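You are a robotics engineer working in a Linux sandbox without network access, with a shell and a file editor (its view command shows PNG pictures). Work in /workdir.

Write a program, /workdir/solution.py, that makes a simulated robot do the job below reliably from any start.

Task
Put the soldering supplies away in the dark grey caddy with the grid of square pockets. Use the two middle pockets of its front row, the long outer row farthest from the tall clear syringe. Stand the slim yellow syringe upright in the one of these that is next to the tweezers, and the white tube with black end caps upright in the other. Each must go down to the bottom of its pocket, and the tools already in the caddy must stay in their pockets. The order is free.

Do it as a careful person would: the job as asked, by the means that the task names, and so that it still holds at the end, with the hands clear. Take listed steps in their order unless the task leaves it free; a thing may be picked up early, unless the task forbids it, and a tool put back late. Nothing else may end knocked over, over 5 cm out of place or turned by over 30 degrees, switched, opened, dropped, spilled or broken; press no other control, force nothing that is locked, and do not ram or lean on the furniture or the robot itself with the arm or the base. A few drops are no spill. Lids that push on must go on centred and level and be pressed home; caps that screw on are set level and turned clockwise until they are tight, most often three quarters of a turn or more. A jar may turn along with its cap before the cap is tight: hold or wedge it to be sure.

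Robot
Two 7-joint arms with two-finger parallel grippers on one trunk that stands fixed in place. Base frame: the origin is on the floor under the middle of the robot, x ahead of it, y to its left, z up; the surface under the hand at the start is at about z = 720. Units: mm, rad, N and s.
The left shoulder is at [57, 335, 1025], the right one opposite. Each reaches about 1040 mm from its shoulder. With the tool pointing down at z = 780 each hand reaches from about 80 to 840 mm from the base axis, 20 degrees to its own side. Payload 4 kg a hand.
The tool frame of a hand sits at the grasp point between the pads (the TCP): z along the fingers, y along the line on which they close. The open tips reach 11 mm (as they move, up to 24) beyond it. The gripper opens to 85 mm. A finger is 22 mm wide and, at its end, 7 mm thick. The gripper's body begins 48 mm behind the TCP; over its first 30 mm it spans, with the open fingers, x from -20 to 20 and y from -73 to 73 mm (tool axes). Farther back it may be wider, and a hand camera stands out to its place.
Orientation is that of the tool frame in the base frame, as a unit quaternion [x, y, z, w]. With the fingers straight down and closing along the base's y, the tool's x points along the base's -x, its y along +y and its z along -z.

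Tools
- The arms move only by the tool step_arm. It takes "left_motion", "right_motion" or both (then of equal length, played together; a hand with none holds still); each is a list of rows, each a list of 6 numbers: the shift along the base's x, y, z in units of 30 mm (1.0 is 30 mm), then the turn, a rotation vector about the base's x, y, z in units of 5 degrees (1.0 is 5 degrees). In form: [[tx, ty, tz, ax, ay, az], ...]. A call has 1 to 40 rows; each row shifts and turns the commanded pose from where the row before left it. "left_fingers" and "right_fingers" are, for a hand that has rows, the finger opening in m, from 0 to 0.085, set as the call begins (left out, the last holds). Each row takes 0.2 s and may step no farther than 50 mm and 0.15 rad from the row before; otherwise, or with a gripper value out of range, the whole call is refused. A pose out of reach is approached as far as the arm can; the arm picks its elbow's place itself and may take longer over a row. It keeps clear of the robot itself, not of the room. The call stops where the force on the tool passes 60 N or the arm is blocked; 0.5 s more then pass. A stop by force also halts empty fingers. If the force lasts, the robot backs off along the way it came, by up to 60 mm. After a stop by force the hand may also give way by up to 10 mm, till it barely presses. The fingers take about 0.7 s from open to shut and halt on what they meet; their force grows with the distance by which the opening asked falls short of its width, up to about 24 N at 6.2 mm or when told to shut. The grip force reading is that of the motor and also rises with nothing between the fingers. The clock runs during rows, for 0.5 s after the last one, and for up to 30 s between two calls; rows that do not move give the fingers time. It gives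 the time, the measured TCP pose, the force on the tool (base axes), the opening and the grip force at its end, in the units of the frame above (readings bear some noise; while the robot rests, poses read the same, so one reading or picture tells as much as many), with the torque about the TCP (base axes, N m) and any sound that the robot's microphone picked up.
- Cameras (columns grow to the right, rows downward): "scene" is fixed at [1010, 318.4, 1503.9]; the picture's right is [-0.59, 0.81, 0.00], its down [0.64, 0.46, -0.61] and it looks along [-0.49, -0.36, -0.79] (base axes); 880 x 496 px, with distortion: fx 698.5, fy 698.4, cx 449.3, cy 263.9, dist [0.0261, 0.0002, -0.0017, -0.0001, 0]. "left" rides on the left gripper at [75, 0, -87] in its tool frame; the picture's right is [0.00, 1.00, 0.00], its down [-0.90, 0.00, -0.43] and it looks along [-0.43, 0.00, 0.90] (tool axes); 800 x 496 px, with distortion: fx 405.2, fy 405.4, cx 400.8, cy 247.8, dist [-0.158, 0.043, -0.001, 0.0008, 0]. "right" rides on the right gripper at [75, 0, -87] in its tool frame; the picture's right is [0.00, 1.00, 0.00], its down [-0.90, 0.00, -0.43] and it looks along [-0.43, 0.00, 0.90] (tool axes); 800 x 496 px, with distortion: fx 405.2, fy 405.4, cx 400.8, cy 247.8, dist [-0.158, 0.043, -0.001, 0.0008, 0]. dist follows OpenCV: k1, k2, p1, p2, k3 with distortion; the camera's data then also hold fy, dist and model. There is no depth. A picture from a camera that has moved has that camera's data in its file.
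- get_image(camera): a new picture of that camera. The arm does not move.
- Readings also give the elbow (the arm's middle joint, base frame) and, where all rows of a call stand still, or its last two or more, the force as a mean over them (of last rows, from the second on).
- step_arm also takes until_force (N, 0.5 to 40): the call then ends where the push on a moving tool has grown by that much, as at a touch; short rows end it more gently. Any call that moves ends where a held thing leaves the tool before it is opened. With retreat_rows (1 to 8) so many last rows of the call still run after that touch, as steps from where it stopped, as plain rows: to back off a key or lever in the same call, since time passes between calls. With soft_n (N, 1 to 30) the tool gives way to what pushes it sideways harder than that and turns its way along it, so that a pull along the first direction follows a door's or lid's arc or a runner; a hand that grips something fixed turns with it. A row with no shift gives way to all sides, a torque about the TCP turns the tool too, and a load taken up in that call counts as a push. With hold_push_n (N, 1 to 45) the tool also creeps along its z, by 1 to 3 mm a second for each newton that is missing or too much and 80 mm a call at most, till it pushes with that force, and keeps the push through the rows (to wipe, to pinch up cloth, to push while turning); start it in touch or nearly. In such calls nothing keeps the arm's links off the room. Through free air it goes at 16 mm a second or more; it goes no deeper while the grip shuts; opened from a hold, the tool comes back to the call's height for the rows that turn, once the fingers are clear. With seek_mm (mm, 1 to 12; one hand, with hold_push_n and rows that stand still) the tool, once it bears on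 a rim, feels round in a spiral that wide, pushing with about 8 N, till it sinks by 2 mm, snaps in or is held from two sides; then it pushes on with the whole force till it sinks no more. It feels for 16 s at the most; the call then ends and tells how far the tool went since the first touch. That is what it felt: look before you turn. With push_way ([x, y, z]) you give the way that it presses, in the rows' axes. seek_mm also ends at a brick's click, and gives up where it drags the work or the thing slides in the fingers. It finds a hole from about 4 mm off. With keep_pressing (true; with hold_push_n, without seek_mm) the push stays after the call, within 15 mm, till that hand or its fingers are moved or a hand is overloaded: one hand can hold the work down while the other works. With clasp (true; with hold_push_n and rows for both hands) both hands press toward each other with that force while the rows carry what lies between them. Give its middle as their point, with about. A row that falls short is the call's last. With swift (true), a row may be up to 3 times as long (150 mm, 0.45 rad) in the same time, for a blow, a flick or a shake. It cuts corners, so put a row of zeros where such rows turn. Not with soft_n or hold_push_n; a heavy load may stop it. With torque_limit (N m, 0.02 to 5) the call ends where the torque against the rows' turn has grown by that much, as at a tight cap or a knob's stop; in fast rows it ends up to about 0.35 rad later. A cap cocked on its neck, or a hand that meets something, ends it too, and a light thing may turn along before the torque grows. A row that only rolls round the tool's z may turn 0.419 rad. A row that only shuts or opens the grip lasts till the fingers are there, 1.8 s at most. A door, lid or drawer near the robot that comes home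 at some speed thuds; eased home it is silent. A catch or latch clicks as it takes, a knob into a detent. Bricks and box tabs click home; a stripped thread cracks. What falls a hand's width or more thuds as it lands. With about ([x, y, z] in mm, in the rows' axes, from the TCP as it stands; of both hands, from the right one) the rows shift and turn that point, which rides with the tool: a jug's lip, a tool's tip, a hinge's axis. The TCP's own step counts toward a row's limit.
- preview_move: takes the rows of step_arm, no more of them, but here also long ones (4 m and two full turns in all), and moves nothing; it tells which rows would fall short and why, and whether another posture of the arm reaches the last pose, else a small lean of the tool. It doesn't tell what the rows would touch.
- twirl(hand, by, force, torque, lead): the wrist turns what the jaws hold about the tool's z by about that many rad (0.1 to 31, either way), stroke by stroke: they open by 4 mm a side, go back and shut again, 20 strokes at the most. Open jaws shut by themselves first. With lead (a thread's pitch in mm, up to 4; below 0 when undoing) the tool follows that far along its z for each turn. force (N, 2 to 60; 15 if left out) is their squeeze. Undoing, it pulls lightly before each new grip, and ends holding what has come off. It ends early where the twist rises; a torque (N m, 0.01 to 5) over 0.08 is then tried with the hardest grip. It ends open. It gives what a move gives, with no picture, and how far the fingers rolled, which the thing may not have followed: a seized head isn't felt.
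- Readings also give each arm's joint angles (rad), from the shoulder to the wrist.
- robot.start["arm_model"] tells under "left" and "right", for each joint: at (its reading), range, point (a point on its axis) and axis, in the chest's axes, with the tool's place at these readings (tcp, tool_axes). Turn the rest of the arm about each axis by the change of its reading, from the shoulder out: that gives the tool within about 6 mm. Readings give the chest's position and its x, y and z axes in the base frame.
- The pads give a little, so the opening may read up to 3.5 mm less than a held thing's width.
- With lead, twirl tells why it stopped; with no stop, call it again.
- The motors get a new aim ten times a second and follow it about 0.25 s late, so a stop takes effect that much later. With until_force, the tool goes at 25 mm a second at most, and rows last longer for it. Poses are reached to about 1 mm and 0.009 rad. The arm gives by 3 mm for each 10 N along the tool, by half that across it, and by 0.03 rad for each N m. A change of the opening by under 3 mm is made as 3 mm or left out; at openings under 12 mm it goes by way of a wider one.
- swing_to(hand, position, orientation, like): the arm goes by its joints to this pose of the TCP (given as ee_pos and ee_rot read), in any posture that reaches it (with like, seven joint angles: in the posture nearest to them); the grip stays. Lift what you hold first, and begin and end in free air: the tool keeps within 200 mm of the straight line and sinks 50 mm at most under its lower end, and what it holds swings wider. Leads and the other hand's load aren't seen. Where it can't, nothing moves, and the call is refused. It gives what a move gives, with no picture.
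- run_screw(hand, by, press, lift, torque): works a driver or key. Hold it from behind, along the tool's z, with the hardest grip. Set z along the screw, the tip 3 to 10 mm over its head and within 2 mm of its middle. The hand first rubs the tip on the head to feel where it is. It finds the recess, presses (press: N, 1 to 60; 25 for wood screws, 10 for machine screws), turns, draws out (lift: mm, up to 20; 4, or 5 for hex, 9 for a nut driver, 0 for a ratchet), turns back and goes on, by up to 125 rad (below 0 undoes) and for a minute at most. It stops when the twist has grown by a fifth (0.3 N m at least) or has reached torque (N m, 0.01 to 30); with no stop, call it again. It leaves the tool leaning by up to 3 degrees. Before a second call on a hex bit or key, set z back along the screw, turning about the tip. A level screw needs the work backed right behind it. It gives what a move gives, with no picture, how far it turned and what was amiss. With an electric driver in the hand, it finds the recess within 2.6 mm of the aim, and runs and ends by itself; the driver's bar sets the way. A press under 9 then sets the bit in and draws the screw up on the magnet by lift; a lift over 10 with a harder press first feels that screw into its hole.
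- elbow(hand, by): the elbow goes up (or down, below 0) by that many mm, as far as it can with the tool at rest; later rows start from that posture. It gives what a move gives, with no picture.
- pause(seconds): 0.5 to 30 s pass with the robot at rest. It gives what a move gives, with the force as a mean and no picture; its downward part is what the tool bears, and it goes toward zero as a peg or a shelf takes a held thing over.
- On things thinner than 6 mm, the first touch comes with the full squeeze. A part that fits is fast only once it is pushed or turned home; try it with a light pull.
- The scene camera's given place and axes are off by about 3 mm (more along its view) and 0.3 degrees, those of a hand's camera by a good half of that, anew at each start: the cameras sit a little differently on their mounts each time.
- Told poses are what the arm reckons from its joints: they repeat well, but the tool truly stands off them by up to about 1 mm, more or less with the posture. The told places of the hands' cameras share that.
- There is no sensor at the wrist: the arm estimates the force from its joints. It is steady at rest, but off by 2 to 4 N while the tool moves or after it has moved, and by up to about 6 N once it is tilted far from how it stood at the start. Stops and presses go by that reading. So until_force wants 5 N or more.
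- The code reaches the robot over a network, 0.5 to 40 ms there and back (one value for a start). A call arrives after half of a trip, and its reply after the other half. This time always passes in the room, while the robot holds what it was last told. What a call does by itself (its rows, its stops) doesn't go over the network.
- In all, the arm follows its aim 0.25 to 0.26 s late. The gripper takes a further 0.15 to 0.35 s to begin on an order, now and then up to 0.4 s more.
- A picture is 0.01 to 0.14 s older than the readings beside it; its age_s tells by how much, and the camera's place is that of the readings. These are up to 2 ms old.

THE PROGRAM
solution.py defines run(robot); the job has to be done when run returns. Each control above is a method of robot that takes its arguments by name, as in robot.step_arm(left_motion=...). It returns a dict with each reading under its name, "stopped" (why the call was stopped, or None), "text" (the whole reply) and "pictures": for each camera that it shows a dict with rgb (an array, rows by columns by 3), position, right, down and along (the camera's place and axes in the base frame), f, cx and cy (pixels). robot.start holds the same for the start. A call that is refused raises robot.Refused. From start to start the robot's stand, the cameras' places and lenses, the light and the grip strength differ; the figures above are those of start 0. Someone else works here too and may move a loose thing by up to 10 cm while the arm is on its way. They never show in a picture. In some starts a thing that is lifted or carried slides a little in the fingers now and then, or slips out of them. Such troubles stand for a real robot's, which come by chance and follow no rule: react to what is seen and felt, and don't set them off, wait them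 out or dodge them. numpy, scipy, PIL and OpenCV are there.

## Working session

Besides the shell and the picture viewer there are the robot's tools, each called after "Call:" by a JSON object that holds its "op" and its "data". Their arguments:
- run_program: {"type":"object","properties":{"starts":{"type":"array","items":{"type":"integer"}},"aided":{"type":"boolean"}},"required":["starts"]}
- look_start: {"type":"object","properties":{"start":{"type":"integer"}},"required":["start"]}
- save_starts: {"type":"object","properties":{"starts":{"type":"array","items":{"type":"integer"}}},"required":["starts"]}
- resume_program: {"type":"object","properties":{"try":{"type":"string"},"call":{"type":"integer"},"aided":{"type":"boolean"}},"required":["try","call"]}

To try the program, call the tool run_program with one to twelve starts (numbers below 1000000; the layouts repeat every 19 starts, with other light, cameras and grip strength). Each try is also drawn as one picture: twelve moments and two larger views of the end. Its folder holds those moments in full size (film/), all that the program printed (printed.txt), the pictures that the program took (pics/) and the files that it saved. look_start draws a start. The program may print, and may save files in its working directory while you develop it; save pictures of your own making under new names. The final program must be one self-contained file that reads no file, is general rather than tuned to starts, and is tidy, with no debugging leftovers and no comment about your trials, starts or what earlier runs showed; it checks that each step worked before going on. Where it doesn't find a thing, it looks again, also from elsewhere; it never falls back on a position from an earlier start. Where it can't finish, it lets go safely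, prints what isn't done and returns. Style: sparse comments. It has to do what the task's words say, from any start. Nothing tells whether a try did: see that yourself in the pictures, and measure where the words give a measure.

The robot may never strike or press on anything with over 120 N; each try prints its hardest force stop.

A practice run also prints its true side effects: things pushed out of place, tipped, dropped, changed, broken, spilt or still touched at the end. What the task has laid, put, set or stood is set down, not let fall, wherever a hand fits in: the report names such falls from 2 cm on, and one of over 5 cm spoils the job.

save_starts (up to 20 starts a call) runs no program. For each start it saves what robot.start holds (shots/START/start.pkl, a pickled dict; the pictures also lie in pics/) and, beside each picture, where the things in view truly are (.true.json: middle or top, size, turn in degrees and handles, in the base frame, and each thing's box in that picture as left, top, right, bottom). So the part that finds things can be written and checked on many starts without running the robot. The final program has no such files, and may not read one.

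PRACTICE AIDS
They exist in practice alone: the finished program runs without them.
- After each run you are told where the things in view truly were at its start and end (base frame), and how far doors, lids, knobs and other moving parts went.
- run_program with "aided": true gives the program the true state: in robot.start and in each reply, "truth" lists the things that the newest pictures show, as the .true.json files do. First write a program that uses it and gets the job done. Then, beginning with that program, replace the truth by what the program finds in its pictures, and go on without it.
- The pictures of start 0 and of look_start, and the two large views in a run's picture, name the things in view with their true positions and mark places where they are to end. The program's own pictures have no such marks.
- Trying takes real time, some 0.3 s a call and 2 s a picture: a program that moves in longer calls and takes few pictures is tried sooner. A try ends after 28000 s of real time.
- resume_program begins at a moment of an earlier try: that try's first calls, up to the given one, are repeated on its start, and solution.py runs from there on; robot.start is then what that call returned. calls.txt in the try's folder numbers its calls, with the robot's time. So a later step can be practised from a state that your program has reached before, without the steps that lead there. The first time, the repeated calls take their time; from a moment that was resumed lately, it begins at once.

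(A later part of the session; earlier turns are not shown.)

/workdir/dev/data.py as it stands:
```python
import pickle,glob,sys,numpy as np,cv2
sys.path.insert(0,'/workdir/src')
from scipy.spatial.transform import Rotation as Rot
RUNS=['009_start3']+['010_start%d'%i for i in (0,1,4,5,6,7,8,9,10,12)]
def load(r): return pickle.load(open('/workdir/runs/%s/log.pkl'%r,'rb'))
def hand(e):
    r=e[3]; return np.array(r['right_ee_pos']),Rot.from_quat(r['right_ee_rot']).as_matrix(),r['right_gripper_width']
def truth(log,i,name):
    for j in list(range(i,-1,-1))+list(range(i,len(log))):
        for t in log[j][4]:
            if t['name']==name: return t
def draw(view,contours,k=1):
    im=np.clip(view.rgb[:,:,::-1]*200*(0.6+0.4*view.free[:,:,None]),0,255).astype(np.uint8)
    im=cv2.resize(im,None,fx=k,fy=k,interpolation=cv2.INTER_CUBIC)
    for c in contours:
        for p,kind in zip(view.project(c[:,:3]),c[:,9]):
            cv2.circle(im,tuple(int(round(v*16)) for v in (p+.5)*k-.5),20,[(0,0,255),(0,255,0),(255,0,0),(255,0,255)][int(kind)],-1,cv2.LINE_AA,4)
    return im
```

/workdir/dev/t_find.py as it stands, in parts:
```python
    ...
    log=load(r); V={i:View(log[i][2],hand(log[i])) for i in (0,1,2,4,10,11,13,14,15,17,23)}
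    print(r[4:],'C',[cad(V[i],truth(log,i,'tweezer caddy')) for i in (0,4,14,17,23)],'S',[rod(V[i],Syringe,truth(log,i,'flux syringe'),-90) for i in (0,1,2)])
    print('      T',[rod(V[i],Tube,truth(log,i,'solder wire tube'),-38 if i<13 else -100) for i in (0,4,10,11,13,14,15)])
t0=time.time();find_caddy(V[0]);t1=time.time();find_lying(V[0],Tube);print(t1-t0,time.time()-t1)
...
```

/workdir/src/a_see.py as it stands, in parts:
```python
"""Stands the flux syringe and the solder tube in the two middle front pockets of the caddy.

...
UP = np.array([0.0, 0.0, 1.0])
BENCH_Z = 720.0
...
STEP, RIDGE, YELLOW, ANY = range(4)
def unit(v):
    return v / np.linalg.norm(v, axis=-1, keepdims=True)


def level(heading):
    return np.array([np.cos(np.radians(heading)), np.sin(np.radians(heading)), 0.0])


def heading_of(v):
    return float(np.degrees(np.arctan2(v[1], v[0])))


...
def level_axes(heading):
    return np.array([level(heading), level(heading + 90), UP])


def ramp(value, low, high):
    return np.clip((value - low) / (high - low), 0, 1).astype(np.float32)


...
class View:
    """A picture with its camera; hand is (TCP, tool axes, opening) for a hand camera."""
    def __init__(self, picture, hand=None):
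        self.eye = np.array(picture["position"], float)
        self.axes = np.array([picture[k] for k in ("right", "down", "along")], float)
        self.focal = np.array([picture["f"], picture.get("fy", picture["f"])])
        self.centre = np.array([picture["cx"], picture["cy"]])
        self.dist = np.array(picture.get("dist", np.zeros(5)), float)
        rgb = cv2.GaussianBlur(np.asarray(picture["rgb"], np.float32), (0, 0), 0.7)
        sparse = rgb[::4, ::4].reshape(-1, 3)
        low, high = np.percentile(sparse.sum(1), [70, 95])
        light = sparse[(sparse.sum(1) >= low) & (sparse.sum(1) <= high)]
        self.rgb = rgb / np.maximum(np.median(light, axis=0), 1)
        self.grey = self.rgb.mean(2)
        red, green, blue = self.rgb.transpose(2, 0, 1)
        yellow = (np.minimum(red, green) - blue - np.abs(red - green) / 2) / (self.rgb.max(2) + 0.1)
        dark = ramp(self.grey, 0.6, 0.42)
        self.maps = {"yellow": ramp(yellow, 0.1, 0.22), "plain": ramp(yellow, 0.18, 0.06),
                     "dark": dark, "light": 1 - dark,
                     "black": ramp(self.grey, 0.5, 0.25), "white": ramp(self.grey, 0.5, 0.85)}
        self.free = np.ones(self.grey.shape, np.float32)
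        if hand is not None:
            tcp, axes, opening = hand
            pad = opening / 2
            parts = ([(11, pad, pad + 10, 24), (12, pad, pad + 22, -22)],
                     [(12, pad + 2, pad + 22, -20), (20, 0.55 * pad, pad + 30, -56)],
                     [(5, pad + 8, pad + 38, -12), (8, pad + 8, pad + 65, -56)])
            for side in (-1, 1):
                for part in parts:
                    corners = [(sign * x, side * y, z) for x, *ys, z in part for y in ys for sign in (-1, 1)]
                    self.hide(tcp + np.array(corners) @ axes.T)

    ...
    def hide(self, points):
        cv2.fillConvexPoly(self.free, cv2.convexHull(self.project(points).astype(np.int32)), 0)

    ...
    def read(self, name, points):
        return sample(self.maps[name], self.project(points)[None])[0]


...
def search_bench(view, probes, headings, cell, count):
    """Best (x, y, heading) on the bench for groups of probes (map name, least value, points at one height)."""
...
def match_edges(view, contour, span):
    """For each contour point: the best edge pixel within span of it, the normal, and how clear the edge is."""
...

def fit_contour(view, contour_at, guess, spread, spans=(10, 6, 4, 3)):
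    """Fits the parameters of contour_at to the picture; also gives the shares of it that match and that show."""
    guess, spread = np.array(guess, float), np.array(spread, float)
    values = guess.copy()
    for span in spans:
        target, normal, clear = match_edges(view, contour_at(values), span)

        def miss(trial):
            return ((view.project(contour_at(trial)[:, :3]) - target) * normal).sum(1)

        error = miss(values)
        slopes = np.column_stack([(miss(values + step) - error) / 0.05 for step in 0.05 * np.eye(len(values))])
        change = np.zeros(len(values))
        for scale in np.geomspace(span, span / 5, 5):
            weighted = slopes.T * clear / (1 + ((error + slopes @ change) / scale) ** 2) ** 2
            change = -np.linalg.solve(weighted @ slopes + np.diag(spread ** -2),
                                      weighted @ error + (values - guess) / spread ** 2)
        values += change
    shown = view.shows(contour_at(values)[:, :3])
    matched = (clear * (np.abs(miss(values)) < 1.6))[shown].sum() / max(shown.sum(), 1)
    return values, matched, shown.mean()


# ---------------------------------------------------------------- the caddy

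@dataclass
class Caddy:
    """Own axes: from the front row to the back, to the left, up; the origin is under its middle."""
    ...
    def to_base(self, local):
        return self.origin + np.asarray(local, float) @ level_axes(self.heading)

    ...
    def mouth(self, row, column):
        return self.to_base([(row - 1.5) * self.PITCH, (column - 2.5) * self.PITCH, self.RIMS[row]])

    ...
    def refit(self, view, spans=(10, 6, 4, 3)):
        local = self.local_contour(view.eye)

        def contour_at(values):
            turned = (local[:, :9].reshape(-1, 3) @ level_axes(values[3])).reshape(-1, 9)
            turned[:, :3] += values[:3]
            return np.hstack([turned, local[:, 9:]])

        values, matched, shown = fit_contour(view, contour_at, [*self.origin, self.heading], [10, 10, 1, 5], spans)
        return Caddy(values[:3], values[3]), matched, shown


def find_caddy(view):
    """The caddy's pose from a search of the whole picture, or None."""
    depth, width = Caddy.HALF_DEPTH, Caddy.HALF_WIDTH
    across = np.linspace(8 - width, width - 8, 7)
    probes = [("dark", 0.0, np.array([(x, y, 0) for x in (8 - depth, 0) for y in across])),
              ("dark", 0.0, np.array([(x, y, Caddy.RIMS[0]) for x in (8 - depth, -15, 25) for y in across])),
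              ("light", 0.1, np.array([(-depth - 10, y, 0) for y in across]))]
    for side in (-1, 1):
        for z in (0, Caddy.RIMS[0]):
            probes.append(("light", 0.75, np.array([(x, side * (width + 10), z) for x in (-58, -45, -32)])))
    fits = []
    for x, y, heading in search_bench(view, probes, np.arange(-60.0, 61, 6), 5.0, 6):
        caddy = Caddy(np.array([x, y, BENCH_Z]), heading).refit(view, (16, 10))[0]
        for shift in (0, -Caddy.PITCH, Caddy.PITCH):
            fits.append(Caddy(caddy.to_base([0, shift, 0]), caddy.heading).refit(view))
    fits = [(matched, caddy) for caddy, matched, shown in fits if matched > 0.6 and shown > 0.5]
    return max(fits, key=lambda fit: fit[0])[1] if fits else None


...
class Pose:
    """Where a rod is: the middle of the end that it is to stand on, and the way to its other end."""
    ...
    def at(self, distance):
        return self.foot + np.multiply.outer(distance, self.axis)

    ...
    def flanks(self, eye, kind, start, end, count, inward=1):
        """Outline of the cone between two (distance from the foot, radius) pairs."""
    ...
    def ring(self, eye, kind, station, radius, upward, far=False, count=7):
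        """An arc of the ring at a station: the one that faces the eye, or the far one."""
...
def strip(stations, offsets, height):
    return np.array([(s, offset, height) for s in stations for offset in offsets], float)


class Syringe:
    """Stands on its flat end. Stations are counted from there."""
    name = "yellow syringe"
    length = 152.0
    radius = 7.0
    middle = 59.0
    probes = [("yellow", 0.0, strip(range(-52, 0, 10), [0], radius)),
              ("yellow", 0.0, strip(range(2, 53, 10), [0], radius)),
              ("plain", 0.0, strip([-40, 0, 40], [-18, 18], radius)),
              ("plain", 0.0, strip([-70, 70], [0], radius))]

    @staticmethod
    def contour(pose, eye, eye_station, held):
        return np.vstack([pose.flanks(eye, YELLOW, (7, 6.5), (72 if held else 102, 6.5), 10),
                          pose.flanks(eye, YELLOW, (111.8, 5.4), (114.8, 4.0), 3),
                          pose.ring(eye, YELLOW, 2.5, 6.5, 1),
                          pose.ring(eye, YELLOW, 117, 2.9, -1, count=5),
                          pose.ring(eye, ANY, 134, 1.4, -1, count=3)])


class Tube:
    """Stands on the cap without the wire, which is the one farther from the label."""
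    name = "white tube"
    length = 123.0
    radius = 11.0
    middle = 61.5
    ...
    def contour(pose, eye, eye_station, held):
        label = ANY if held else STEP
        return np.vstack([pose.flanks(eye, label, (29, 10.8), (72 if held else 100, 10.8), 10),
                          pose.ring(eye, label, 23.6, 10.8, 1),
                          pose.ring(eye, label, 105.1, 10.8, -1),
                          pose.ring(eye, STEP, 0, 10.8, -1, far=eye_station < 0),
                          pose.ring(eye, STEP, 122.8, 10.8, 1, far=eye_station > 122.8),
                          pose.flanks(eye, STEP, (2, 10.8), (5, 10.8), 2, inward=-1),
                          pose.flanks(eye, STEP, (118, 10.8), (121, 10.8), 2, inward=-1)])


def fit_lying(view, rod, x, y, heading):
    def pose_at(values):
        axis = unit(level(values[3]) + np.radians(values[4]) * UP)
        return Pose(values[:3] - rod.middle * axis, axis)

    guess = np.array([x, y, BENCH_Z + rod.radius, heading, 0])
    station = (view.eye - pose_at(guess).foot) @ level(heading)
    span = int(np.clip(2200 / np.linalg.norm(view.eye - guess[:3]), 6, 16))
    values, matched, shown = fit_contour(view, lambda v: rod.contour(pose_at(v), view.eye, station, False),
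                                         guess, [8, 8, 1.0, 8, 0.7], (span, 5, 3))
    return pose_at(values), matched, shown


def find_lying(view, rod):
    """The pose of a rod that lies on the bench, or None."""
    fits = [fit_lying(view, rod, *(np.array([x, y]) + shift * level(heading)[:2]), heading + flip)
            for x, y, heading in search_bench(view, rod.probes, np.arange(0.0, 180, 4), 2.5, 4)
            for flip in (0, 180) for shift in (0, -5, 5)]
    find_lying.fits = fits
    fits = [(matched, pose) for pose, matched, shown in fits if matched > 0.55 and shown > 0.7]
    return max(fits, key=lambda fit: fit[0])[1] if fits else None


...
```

```bash
cd /workdir && python3 - <<'E'
s=open('src/a_see.py').read()
s=s.replace('''def fit_contour(view, contour_at, guess, spread, spans=(10, 6, 4, 3)):''','''def fit_contour(view, contour_at, guess, spread, spans, first_step=0):''')
s=s.replace("    values = guess.copy()\n","    values = guess + first_step\n")
s=s[:s.index("def find_lying(view, rod):")]
s+='''def looks_like(view, rod, pose):
    middle = pose.at(rod.middle) - rod.radius * UP
    axes = level_axes(heading_of(pose.axis))
    return all(view.read(name, middle + points @ axes).mean() > 0.45 for name, least, points in rod.probes if not least)


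def find_lying(view, rod):
    """The pose of a rod that lies on the bench, or None."""
    fits = [fit_lying(view, rod, np.array([x, y, 0]) + shift * level(heading), heading + flip)
            for x, y, heading in search_bench(view, rod.probes, np.arange(0.0, 180, 4), 2.5, 4)
            for flip in (0, 180) for shift in (0, -5, 5)]
    find_lying.fits = fits
    return best_fit([fit for fit in fits if looks_like(view, rod, fit[0])], 0.7, 0.85)


def find_held(view, rod, expected, station, closing):
    """The pose of the rod in the fingers, which may have slid or swung about the line on which they close."""
    normal = np.cross(closing, expected.axis)

    def pose_at(values):
        slide, swing, aside, out, skew = values
        axis = unit(expected.axis + np.tan(np.radians(swing)) * normal + np.radians(skew) * closing)
        return Pose(expected.at(station) + aside * closing + out * normal - (station + slide) * axis, axis)

    def fit(slide, swing, play):
        return fit_contour(view, lambda values: rod.contour(pose_at(values), view.eye, station, True),
                           np.zeros(5), [10, 10, 3, play, 1], (12, 6, 3), [slide, swing, 0, 0, 0])

    fits = [fit(0, 0, 3)]
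    if fits[0][1] < 0.94:
        fits += [fit(slide, swing, 3) for slide in range(-14, 15, 7) for swing in range(-24, 25, 8)]
    values, matched, _ = max(fits, key=lambda found: found[1])
    same_spot, matched_there, _ = fit(*values[:2], 0.3)
    find_held.info = (values.round(1), round(matched, 2), same_spot.round(1), round(matched_there, 2))
    if matched < 0.6:
        return None
    return pose_at(same_spot if matched_there > matched - 0.05 and find_held.tight else values)


find_held.tight = True


def find_standing(view, rod, floor):
    """The pose of a rod that stands in the front pocket whose floor is given, or None."""
    def pose_at(values):
        axis = unit(UP + np.radians([*values[3:], 0]))
        return Pose(floor + values[:3] + 100 * (UP - axis), axis)

    upright = pose_at(np.zeros(5))
    station = view.eye[2] - floor[2]

    def contour_at(values):
        return rod.top_contour(pose_at(values), view.eye, station)

    play = Caddy.PITCH / 2 - rod.radius
    fits = [fit_contour(view, contour_at, np.zeros(5), [play, play, 3, 5, 5], (10, 5, 3), [x, y, 0, x / 2, y / 2])
            for x in (0, -1.5 * play, 1.5 * play) for y in (0, -1.5 * play, 1.5 * play)]
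    find_standing.info = max(fits, key=lambda f: f[1])
    values = best_fit(fits, 0.65, 0.7)
    return None if values is None else pose_at(values)
'''
s=s.replace("def fit_lying(view, rod, x, y, heading):","def fit_lying(view, rod, middle, heading):").replace("np.array([x, y, BENCH_Z + rod.radius, heading, 0])","np.array([*middle[:2], BENCH_Z + rod.radius, heading, 0])")
s=s.replace('''# ---------------------------------------------------------------- the caddy
''','''def best_fit(fits, least_matched, least_shown):
    found, matched, shown = max((fit for fit in fits if fit[2] > 0.4), key=lambda fit: fit[1], default=(None, 0, 0))
    return found if matched >= least_matched and shown >= least_shown else None


# ---------------------------------------------------------------- the caddy
''')
s=s.replace('''        caddy = Caddy(np.array([x, y, BENCH_Z]), heading).refit(view, (16, 10))[0]
        for shift in (0, -Caddy.PITCH, Caddy.PITCH):
            fits.append(Caddy(caddy.to_base([0, shift, 0]), caddy.heading).refit(view))
    fits = [(matched, caddy) for caddy, matched, shown in fits if matched > 0.6 and shown > 0.5]
    return max(fits, key=lambda fit: fit[0])[1] if fits else None
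''','''        fits += Caddy(np.array([x, y, BENCH_Z]), heading).refit(view, (16, 10))[0].fits_around(view)
    if last_seen is not None:
        fits += last_seen.fits_around(view)
    find_caddy.info = sorted({round(f[1], 2) for f in fits if f[2] > .4})[::-1][:4]
    return best_fit(fits, 0.65, 0.5)
''').replace("def find_caddy(view):","def find_caddy(view, last_seen=None):")
s=s.replace('''        return Caddy(values[:3], values[3]), matched, shown
''','''        return Caddy(values[:3], values[3]), matched, shown

    def fits_around(self, view):
        """The grid also fits one pocket off, so those fits have to compete."""
        return [Caddy(self.to_base([0, shift * self.PITCH, 0]), self.heading).refit(view) for shift in (0, -1, 1)]
''').replace("[10, 10, 1, 5], spans)","[10, 10, 3, 5], spans)")
s=s.replace('''                          pose.ring(eye, ANY, 134, 1.4, -1, count=3)])
''','''                          pose.ring(eye, ANY, 134, 1.4, -1, count=3)])

    @staticmethod
    def top_contour(pose, eye, eye_station):
        return np.vstack([pose.flanks(eye, YELLOW, (72, 6.5), (105, 6.5), 6),
                          pose.flanks(eye, YELLOW, (111.8, 5.4), (114.8, 4.0), 3),
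                          pose.ring(eye, YELLOW, 117, 2.9, -1, count=5)])
''')
s=s.replace('''                          pose.flanks(eye, STEP, (118, 10.8), (121, 10.8), 2, inward=-1)])
''','''                          pose.flanks(eye, STEP, (118, 10.8), (121, 10.8), 2, inward=-1)])

    @staticmethod
    def top_contour(pose, eye, eye_station):
        return np.vstack([pose.flanks(eye, STEP, (72, 10.8), (102, 10.8), 7),
                          pose.ring(eye, ANY, 105.1, 10.8, -1),
                          pose.ring(eye, STEP, 116, 10.8, -1)])
''').replace("    upright = pose_at(np.zeros(5))\n","")
open('src/a_see.py','w').write(s)
E
cat > dev/t_held.py <<'E'
from data import *
from a_see import *
import time
np.set_printoptions(precision=1,suppress=True,linewidth=220)
for r in RUNS:
    log=load(r)
    cad=find_caddy(View(log[0][2],hand(log[0])))
    for cls,name,i0,h,col in ((Syringe,'flux syringe',3,-90,3),(Tube,'solder wire tube',16,-100,2)):
        p0,R0,_=hand(log[i0]); f=find_lying(View(log[i0-1][2],hand(log[i0-1])),cls); foot=(f.foot-p0)@R0; ax=f.axis@R0
        out=[]
        for i in (i0,i0+1,i0+2):
            v=View(log[i][2],hand(log[i]))
            p,R,_=hand(log[i])
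            f=find_held(v,cls,Pose(p+R@foot,R@ax),94,R[:,1]); t=truth(log,i,name); foot=(f.foot-p)@R; ax=f.axis@R
            if i==i0: continue
            v.hide(f.at(np.array([-8,150]))[:,None].repeat(2,1).reshape(-1,3)+np.outer([1,-1,1,-1],R[:,1])*(cls.radius+2))
            cad=find_caddy(v,cad); tc=np.array(truth(log,i,'tweezer caddy')['centre'])-[0,0,50]
            out.append('%s t%.1f/%d m%.2f/%.2f c%s'%(f.at(cls.length/2)-cad.origin-(t['centre']-tc),np.degrees(f.axis[0]),t['tilt'],find_held.info[1],find_held.info[3],np.array(find_caddy.info[:3])*100))
        for i in ((17,23) if cls is Syringe else (23,)):
            v=View(log[i][2],hand(log[i])); c=find_caddy(v,cad); o=[]
            for cc in (col,5-col,1,4):
                find_standing(v,cls,c.mouth(0,cc)-69*UP); o.append(find_standing.info)
            out.append('%s %s'%(o[0][0],[int(x[1]*100) for x in o]))
        print(r[9:].ljust(2),' | '.join(out))
E
python3 dev/t_held.py
```

```text
3  [-1.6  0.5  0.3] t-4.3/4 m0.85/0.88 c[88. 53. 52.] | [-1.9  0.1 -0.2] t-4.2/4 m0.93/0.91 c[92. 59. 34.] | [-4.  -2.9  2.3  0.3  0.2] [100, 6, 5, 4] | [-0.7 -1.4  1.3 -0.1 -0.2] [100, 41, 1, 2]
3  [-0.6  0.5  0.7] t-0.7/179 m0.95/0.96 c[86. 57. 50.] | [-2.4  0.5  1.2] t1.8/179 m0.73/0.70 c[85. 53. 52.] | [-1.1  0.2  0.4  0.3 -0.1] [100, 67, 50, 61]
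0  [-0.1  0.1 -0.5] t0.8/1 m0.99/1.00 c[90. 56. 55.] | [ 0.2  0.1 -0.2] t0.8/1 m0.96/0.96 c[95. 61. 60.] | [-7.  -2.7  1.2 -0.6 -0.1] [100, 12, 4, 5] | [-3.9 -1.8  0.2 -0.8 -0.3] [100, 41, 3, 7]
0  [0.1 0.3 0.1] t-0.2/179 m0.98/0.98 c[88. 51. 49.] | [-0.7 -0.1 -0.6] t-0.5/179 m0.86/0.87 c[89. 53. 52.] | [-0.6 -0.8  0.1 -0.7 -0.2] [100, 59, 51, 54]
1  [-0.6 -0.2 -0.7] t1.1/0 m0.99/1.00 c[89. 54. 53.] | [ 0.3 -0.5  0. ] t0.6/0 m0.97/0.97 c[95. 60. 34.] | [-6.2 -1.3  1.5 -0.2 -0.1] [100, 20, 3, 7] | [-3.3 -0.3  0.6 -0.5 -0.3] [100, 50, 0, 10]
1  [-0.1 -0.2 -0.3] t-0.1/180 m0.96/0.96 c[87. 50. 48.] | [-3.  -0.2  1.9] t-1.1/180 m0.80/0.59 c[87. 54. 51.] | [-0.4 -0.7  0.3 -0.4 -0.4] [100, 65, 49, 54]
4  [-2.5  0.1  0. ] t-1.1/0 m0.98/0.93 c[89. 55. 54.] | [-2.3  0.2 -0.3] t-1.0/1 m0.93/0.93 c[91. 59. 58.] | [-5.8 -1.   1.8 -0.4  0.3] [100, 5, 3, 7] | [-2.9  0.   0.7 -0.2 -0.1] [100, 31, 2, 1]
4  [-1.1  0.1  0.5] t-0.7/179 m0.96/0.96 c[83. 48. 47.] | [-0.9  0.   0.2] t-0.8/179 m0.87/0.87 c[89. 54. 52.] | [-0.6 -0.7  0.7  0.1  0.1] [100, 61, 45, 58]
5  [ 0.4  0.9 -0. ] t1.4/0 m0.98/0.98 c[91. 56. 54.] | [ 0.7  0.3 -0.1] t0.8/0 m0.96/0.97 c[94. 63. 60.] | [-5.6 -1.7  1.5 -0.2  0.3] [100, 4, 5, 5] | [-3.  -0.8  0.5 -0.6 -0.2] [100, 37, 4, 3]
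5  [0.9 0.4 0.5] t1.0/179 m1.00/0.96 c[86. 49. 48.] | [0.1 0.9 0.2] t1.0/179 m0.90/0.86 c[86. 55. 53.] | [ 0.3  0.1  0.6 -0.7  0.1] [100, 62, 51, 57]
6  [-0.9  0.1 -0.7] t0.0/0 m0.99/0.99 c[90. 57. 55.] | [-0.7  0.   0.1] t0.1/0 m0.96/0.96 c[93. 63. 62.] | [-7.4 -2.2  1.4 -0.3  0.1] [100, 13, 6, 5] | [-4.2 -1.3  0.4 -0.6 -0.1] [100, 32, 3, 3]
6  [-1.   0.2 -0.1] t-0.4/179 m0.96/0.96 c[84. 51. 49.] | [-0.8  0.2 -0.2] t-0.4/179 m0.93/0.93 c[88. 54. 51.] | [-0.2 -0.1  0.5 -0.6 -0.1] [100, 65, 47, 65]
7  [-0.5  0.5 -0.6] t0.4/0 m0.98/0.98 c[89. 53. 52.] | [-0.5 -0.  -0.4] t0.2/0 m0.94/0.96 c[93. 64. 61.] | [-6.4 -1.5  1.8 -0.3  0.2] [100, 9, 2, 3] | [-3.2 -0.5  0.7 -0.4 -0.2] [100, 40, 1, 4]
7  [-0.5  0.8  0.2] t0.2/179 m0.96/0.93 c[86. 50. 49.] | [-0.4  0.3  0.4] t0.2/179 m0.89/0.88 c[87. 53. 28.] | [-0.5 -0.1  0.4 -0.2 -0.1] [100, 60, 51, 63]
8  [ 0.3 -0.4 -0.6] t0.5/0 m0.99/0.99 c[89. 55. 53.] | [ 0.3  0.4 -0.4] t0.5/0 m0.95/0.96 c[95. 62. 60.] | [-6.5 -2.4  1.8 -0.2  0.1] [100, 12, 6, 6] | [-3.2 -1.4  0.7 -0.5 -0.1] [100, 43, 2, 5]
8  [-0.4 -0.5 -0. ] t-0.1/179 m0.96/0.98 c[87. 51. 49.] | [-0.7 -0.1 -0.2] t-0.3/180 m0.90/0.90 c[89. 55. 53.] | [-0.6  0.4  0.3 -0.7  0.1] [100, 70, 51, 57]Traceback (most recent call last):
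  File "/workdir/dev/t_held.py", line 9, in <module>
    p0,R0,_=hand(log[i0]); f=find_lying(View(log[i0-1][2],hand(log[i0-1])),cls); foot=(f.foot-p0)@R0; ax=f.axis@R0
                                                                                       ^^^^^^
AttributeError: 'NoneType' object has no attribute 'foot'
```

```bash
cd /workdir && cat > dev/t4.py <<'E'
from data import *
from a_see import *
np.set_printoptions(precision=2,suppress=True,linewidth=220)
ims=[]
log=load('010_start9'); v=View(log[2][2],hand(log[2])); find_lying(v,Syringe)
p,m,s=max(find_lying.fits,key=lambda f:f[1]); print(m,s,[v.read(n,p.at(59)-7*UP+pts@level_axes(heading_of(p.axis))) for n,l,pts in Syringe.probes])
ims.append(cv2.resize(log[2][2]['rgb'][:,:,::-1],None,fx=2,fy=2)[:,660:940])
for r in ('009_start3','010_start1'):
    log=load(r); cls=Tube;i0=16
    p0,R0,_=hand(log[i0]); f=find_lying(View(log[i0-1][2],hand(log[i0-1])),cls); foot=(f.foot-p0)@R0; ax=f.axis@R0
    for i in (i0,i0+1,i0+2):
        v=View(log[i][2],hand(log[i])); p,R,_=hand(log[i])
        f=find_held(v,cls,Pose(p+R@foot,R@ax),94,R[:,1]); foot=(f.foot-p)@R; ax=f.axis@R; print(find_held.info)
        if i>i0: ims.append(draw(v,[cls.contour(f,v.eye,94,True)],2)[:,660:940])
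cv2.imwrite('my/z.png',np.hstack(ims))
E
python3 dev/t4.py
```

```text
1.0 1.0 [array([0.25, 0.29, 0.26, 0.26, 0.27, 0.25], dtype=float32), array([0.31, 0.78, 0.83, 1.  , 1.  , 1.  ], dtype=float32), array([1., 1., 1., 1., 1., 1.], dtype=float32), array([1., 1.], dtype=float32)]
(array([ 0.2, -0.7, -0.6, -0.5, -0.3]), np.float64(0.95), array([ 0.2, -0.3, -0.6, -0.1, -0.3]), np.float64(0.95))
(array([ 0. , -0.5, -1.3,  0.4, -0.3]), np.float64(0.95), array([-0. , -0.7, -1.3,  0. , -0.3]), np.float64(0.96))
(array([1.3, 6.7, 0.1, 4.9, 0.5]), np.float64(0.73), array([0.3, 2.6, 0.1, 0. , 0.6]), np.float64(0.7))
(array([ 0.2, -0.2,  0.5,  0.1,  0.6]), np.float64(0.96), array([ 0.2, -0.3,  0.5,  0. ,  0.6]), np.float64(0.96))
(array([ 0.8, -0.5,  1.8, -0.9,  0.3]), np.float64(0.96), array([ 0.8,  0.1,  1.8, -0.1,  0.3]), np.float64(0.96))
(array([ 0.5, -1. , -0.2, -3.7, -0.1]), np.float64(0.8), array([-0.6, -2.1,  0.4, -0. ,  0.8]), np.float64(0.59))
```

View /workdir/my/z.png

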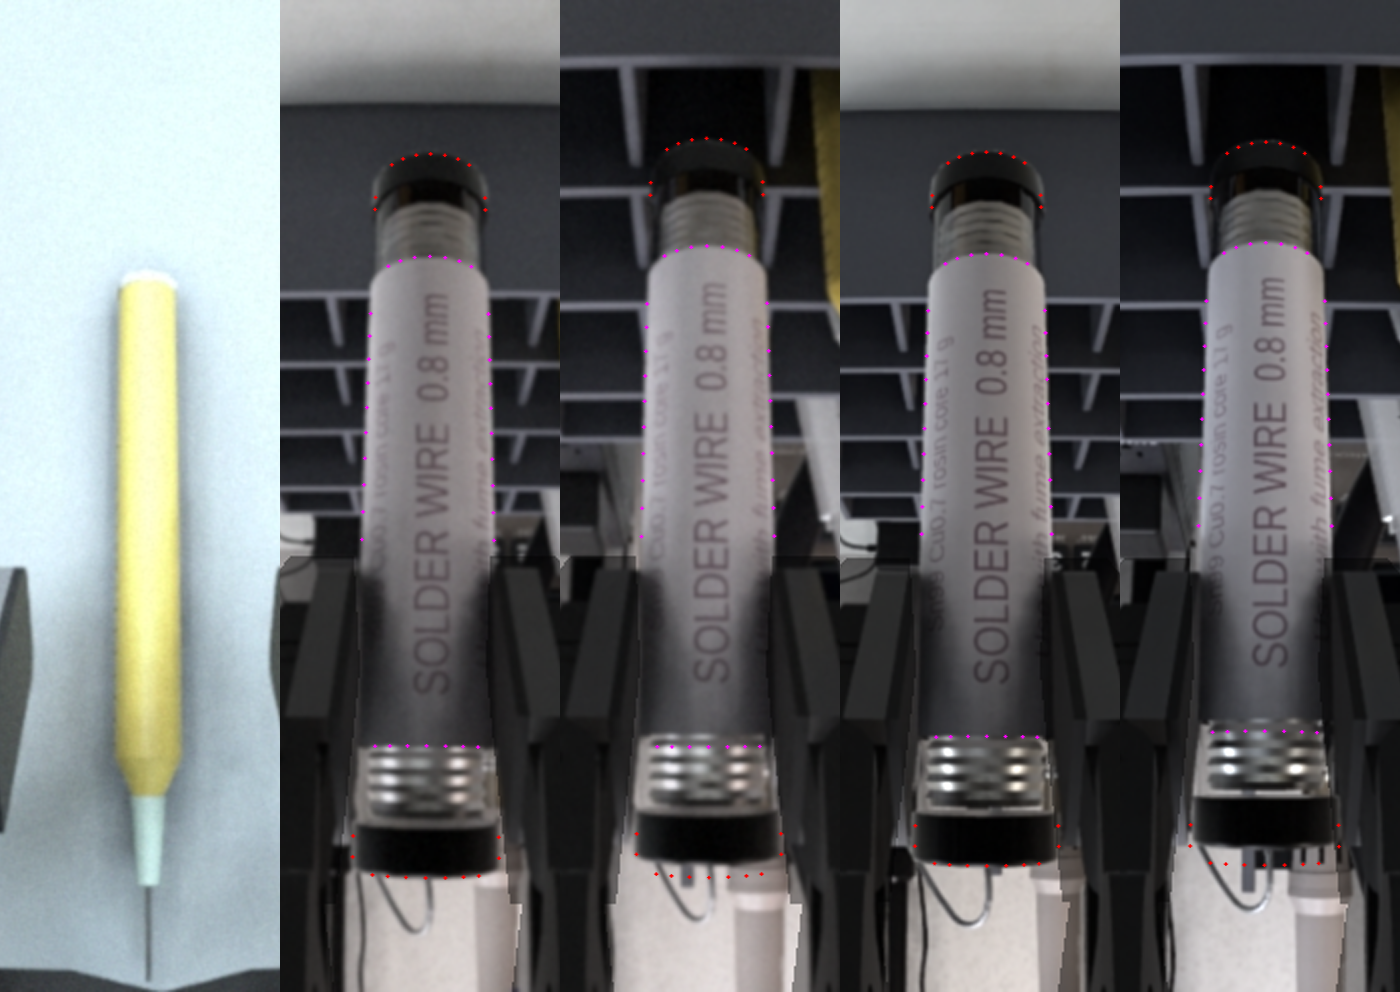

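```bash
cd /workdir && python3 - <<'E'
s=open('src/a_see.py').read()
s=s.replace('''        self.rgb = rgb / np.maximum(np.median(light, axis=0), 1)
''','''        white = np.maximum(np.median(light, axis=0), 1)
        self.rgb = np.minimum(rgb / white, 255 / white.max())
''').replace('ramp(yellow, 0.1, 0.22), "plain": ramp(yellow, 0.18, 0.06)','ramp(yellow, 0.08, 0.18), "plain": ramp(yellow, 0.2, 0.08)')
s=s.replace("strip(range(-52, 0, 10), [0], radius)","strip(range(-52, 0, 12), [-3, 3], radius)").replace("strip(range(2, 53, 10), [0], radius)","strip(range(4, 53, 12), [-3, 3], radius)")
a=s.index("    def fit(slide, swing, play):"); b=s.index("def find_standing")
s=s[:a]+'''    def contour_at(values):
        return rod.contour(pose_at(values), view.eye, station, True)

    def likeliest(trials, count):
        return sorted(trials, key=lambda trial: -match_edges(view, contour_at(trial), 2)[2].sum())[:count]

    def fit(trial, play, spans=(6, 4, 3)):
        return fit_contour(view, contour_at, np.zeros(5), [10, 10, 3, play, 1], spans, trial)

    fits = [fit(0, 3, (12, 6, 3))]
    aside, _, skew = fits[0][0][2:]
    if fits[0][1] < 0.94:
        for slide, *_ in likeliest([(slide, 0, aside, 0, skew) for slide in range(-25, 21)], 6):
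            swings = sorted(np.arange(-36, 37, 1.5), key=abs)
            fits += [fit(trial, 3) for trial in likeliest([(slide, swing, aside, 0, skew) for swing in swings], 3)]
    values, matched, _ = max(fits, key=lambda found: found[1])
    same_spot, matched_there, _ = fit(values, 0.3)
    find_held.info = (values.round(1), round(matched, 2), same_spot.round(1), round(matched_there, 2))
    if matched < 0.65:
        return None
    return pose_at(same_spot if matched_there > matched - 0.03 else values)


'''+s[b:]
s=s.replace("best_fit(fits, 0.65, 0.7)","best_fit(fits, 0.8, 0.7)")
open('src/a_see.py','w').write(s)
s=open('dev/t_held.py').read()
s=s[:s.index("        for i in ((17,23)")]+"        print(r[9:].ljust(2),' | '.join(out))\n"
s=s.replace(" c%s'","'").replace(",np.array(find_caddy.info[:3])*100","")
open('dev/t_held.py','w').write(s)
E
time python3 dev/t_held.py
```

```text
3  [-1.6  0.5  0.3] t-4.3/4 m0.90/0.88 | [-1.9  0.1 -0.2] t-4.2/4 m0.93/0.92
3  [-0.6  0.5  0.7] t-0.7/179 m0.95/0.96 | [-1.1  0.5 -0.3] t0.0/179 m0.89/0.86
0  [-0.1  0.1 -0.5] t0.8/1 m1.00/1.00 | [ 0.2  0.1 -0.2] t0.8/1 m0.96/0.96
0  [0.  0.3 0.1] t-0.2/179 m0.98/0.98 | [-0.7 -0.1 -0.6] t-0.5/179 m0.86/0.88
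1  [-0.6 -0.2 -0.7] t1.1/0 m0.99/1.00 | [ 0.3 -0.5  0. ] t0.6/0 m0.97/0.97
1  [-0.1 -0.2 -0.3] t-0.1/180 m0.96/0.96 | [ 0.1 -0.  -0.3] t-0.1/180 m0.90/0.93
4  [-1.8  0.1 -0. ] t-0.5/0 m0.98/0.93 | [-1.6  0.2 -0.3] t-0.4/1 m0.93/0.95
4  [-1.1  0.1  0.5] t-0.7/179 m0.96/0.96 | [-0.9  0.   0.2] t-0.8/179 m0.87/0.87
5  [ 0.4  0.9 -0. ] t1.4/0 m0.98/0.98 | [ 0.7  0.3 -0.1] t0.8/0 m0.96/0.97
5  [-0.3  0.4  0.7] t-0.3/179 m1.00/0.96 | [-0.8  1.   0.4] t-0.7/179 m0.91/0.89
6  [-0.9  0.1 -0.7] t0.1/0 m0.99/0.99 | [-0.7  0.   0.1] t0.2/0 m0.96/0.96
6  [-1.   0.2 -0.1] t-0.4/179 m0.96/0.96 | [-0.8  0.2 -0.2] t-0.4/179 m0.94/0.94
7  [-0.5  0.5 -0.6] t0.4/0 m0.98/0.98 | [-0.5 -0.  -0.4] t0.2/0 m0.93/0.95
7  [-0.5  0.7  0.2] t0.2/179 m0.96/0.98 | [-0.4  0.3  0.4] t0.2/179 m0.89/0.88
8  [ 0.3 -0.4 -0.6] t0.5/0 m0.99/0.99 | [ 0.3  0.4 -0.4] t0.5/0 m0.93/0.96
8  [-0.4 -0.5 -0. ] t-0.1/179 m0.96/0.98 | [-0.8 -0.1 -0.2] t-0.3/180 m0.90/0.90
9  [-1.3  0.4 -0.1] t-0.8/0 m0.98/0.93 | [-1.8  0.6 -0.8] t-1.1/0 m0.93/0.95
9  [-1.2  1.3  0.1] t-0.6/179 m0.98/0.98 | [-1.   0.5  0.3] t-0.8/179 m0.91/0.89
10 [0.1 0.1 0.4] t0.8/1 m1.00/1.00 | [-0.2 -0.7  0.3] t0.9/1 m0.96/0.96
10 [0.1 0.8 0.1] t1.0/179 m0.96/0.98 | [-1.2  0.2  0.1] t-0.4/179 m0.90/0.80
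12 [1.1 1.4 0.4] t-0.8/3 m1.00/0.98 | [-0.1  0.8 -0.8] t-2.7/3 m0.94/0.89
12 [-0.5  1.3  0.3] t-6.3/173 m0.96/0.95 | [0.2 0.3 0.5] t-5.7/173 m0.88/0.89
real	0m33.114s
user	0m33.182s
sys	0m0.206s
```

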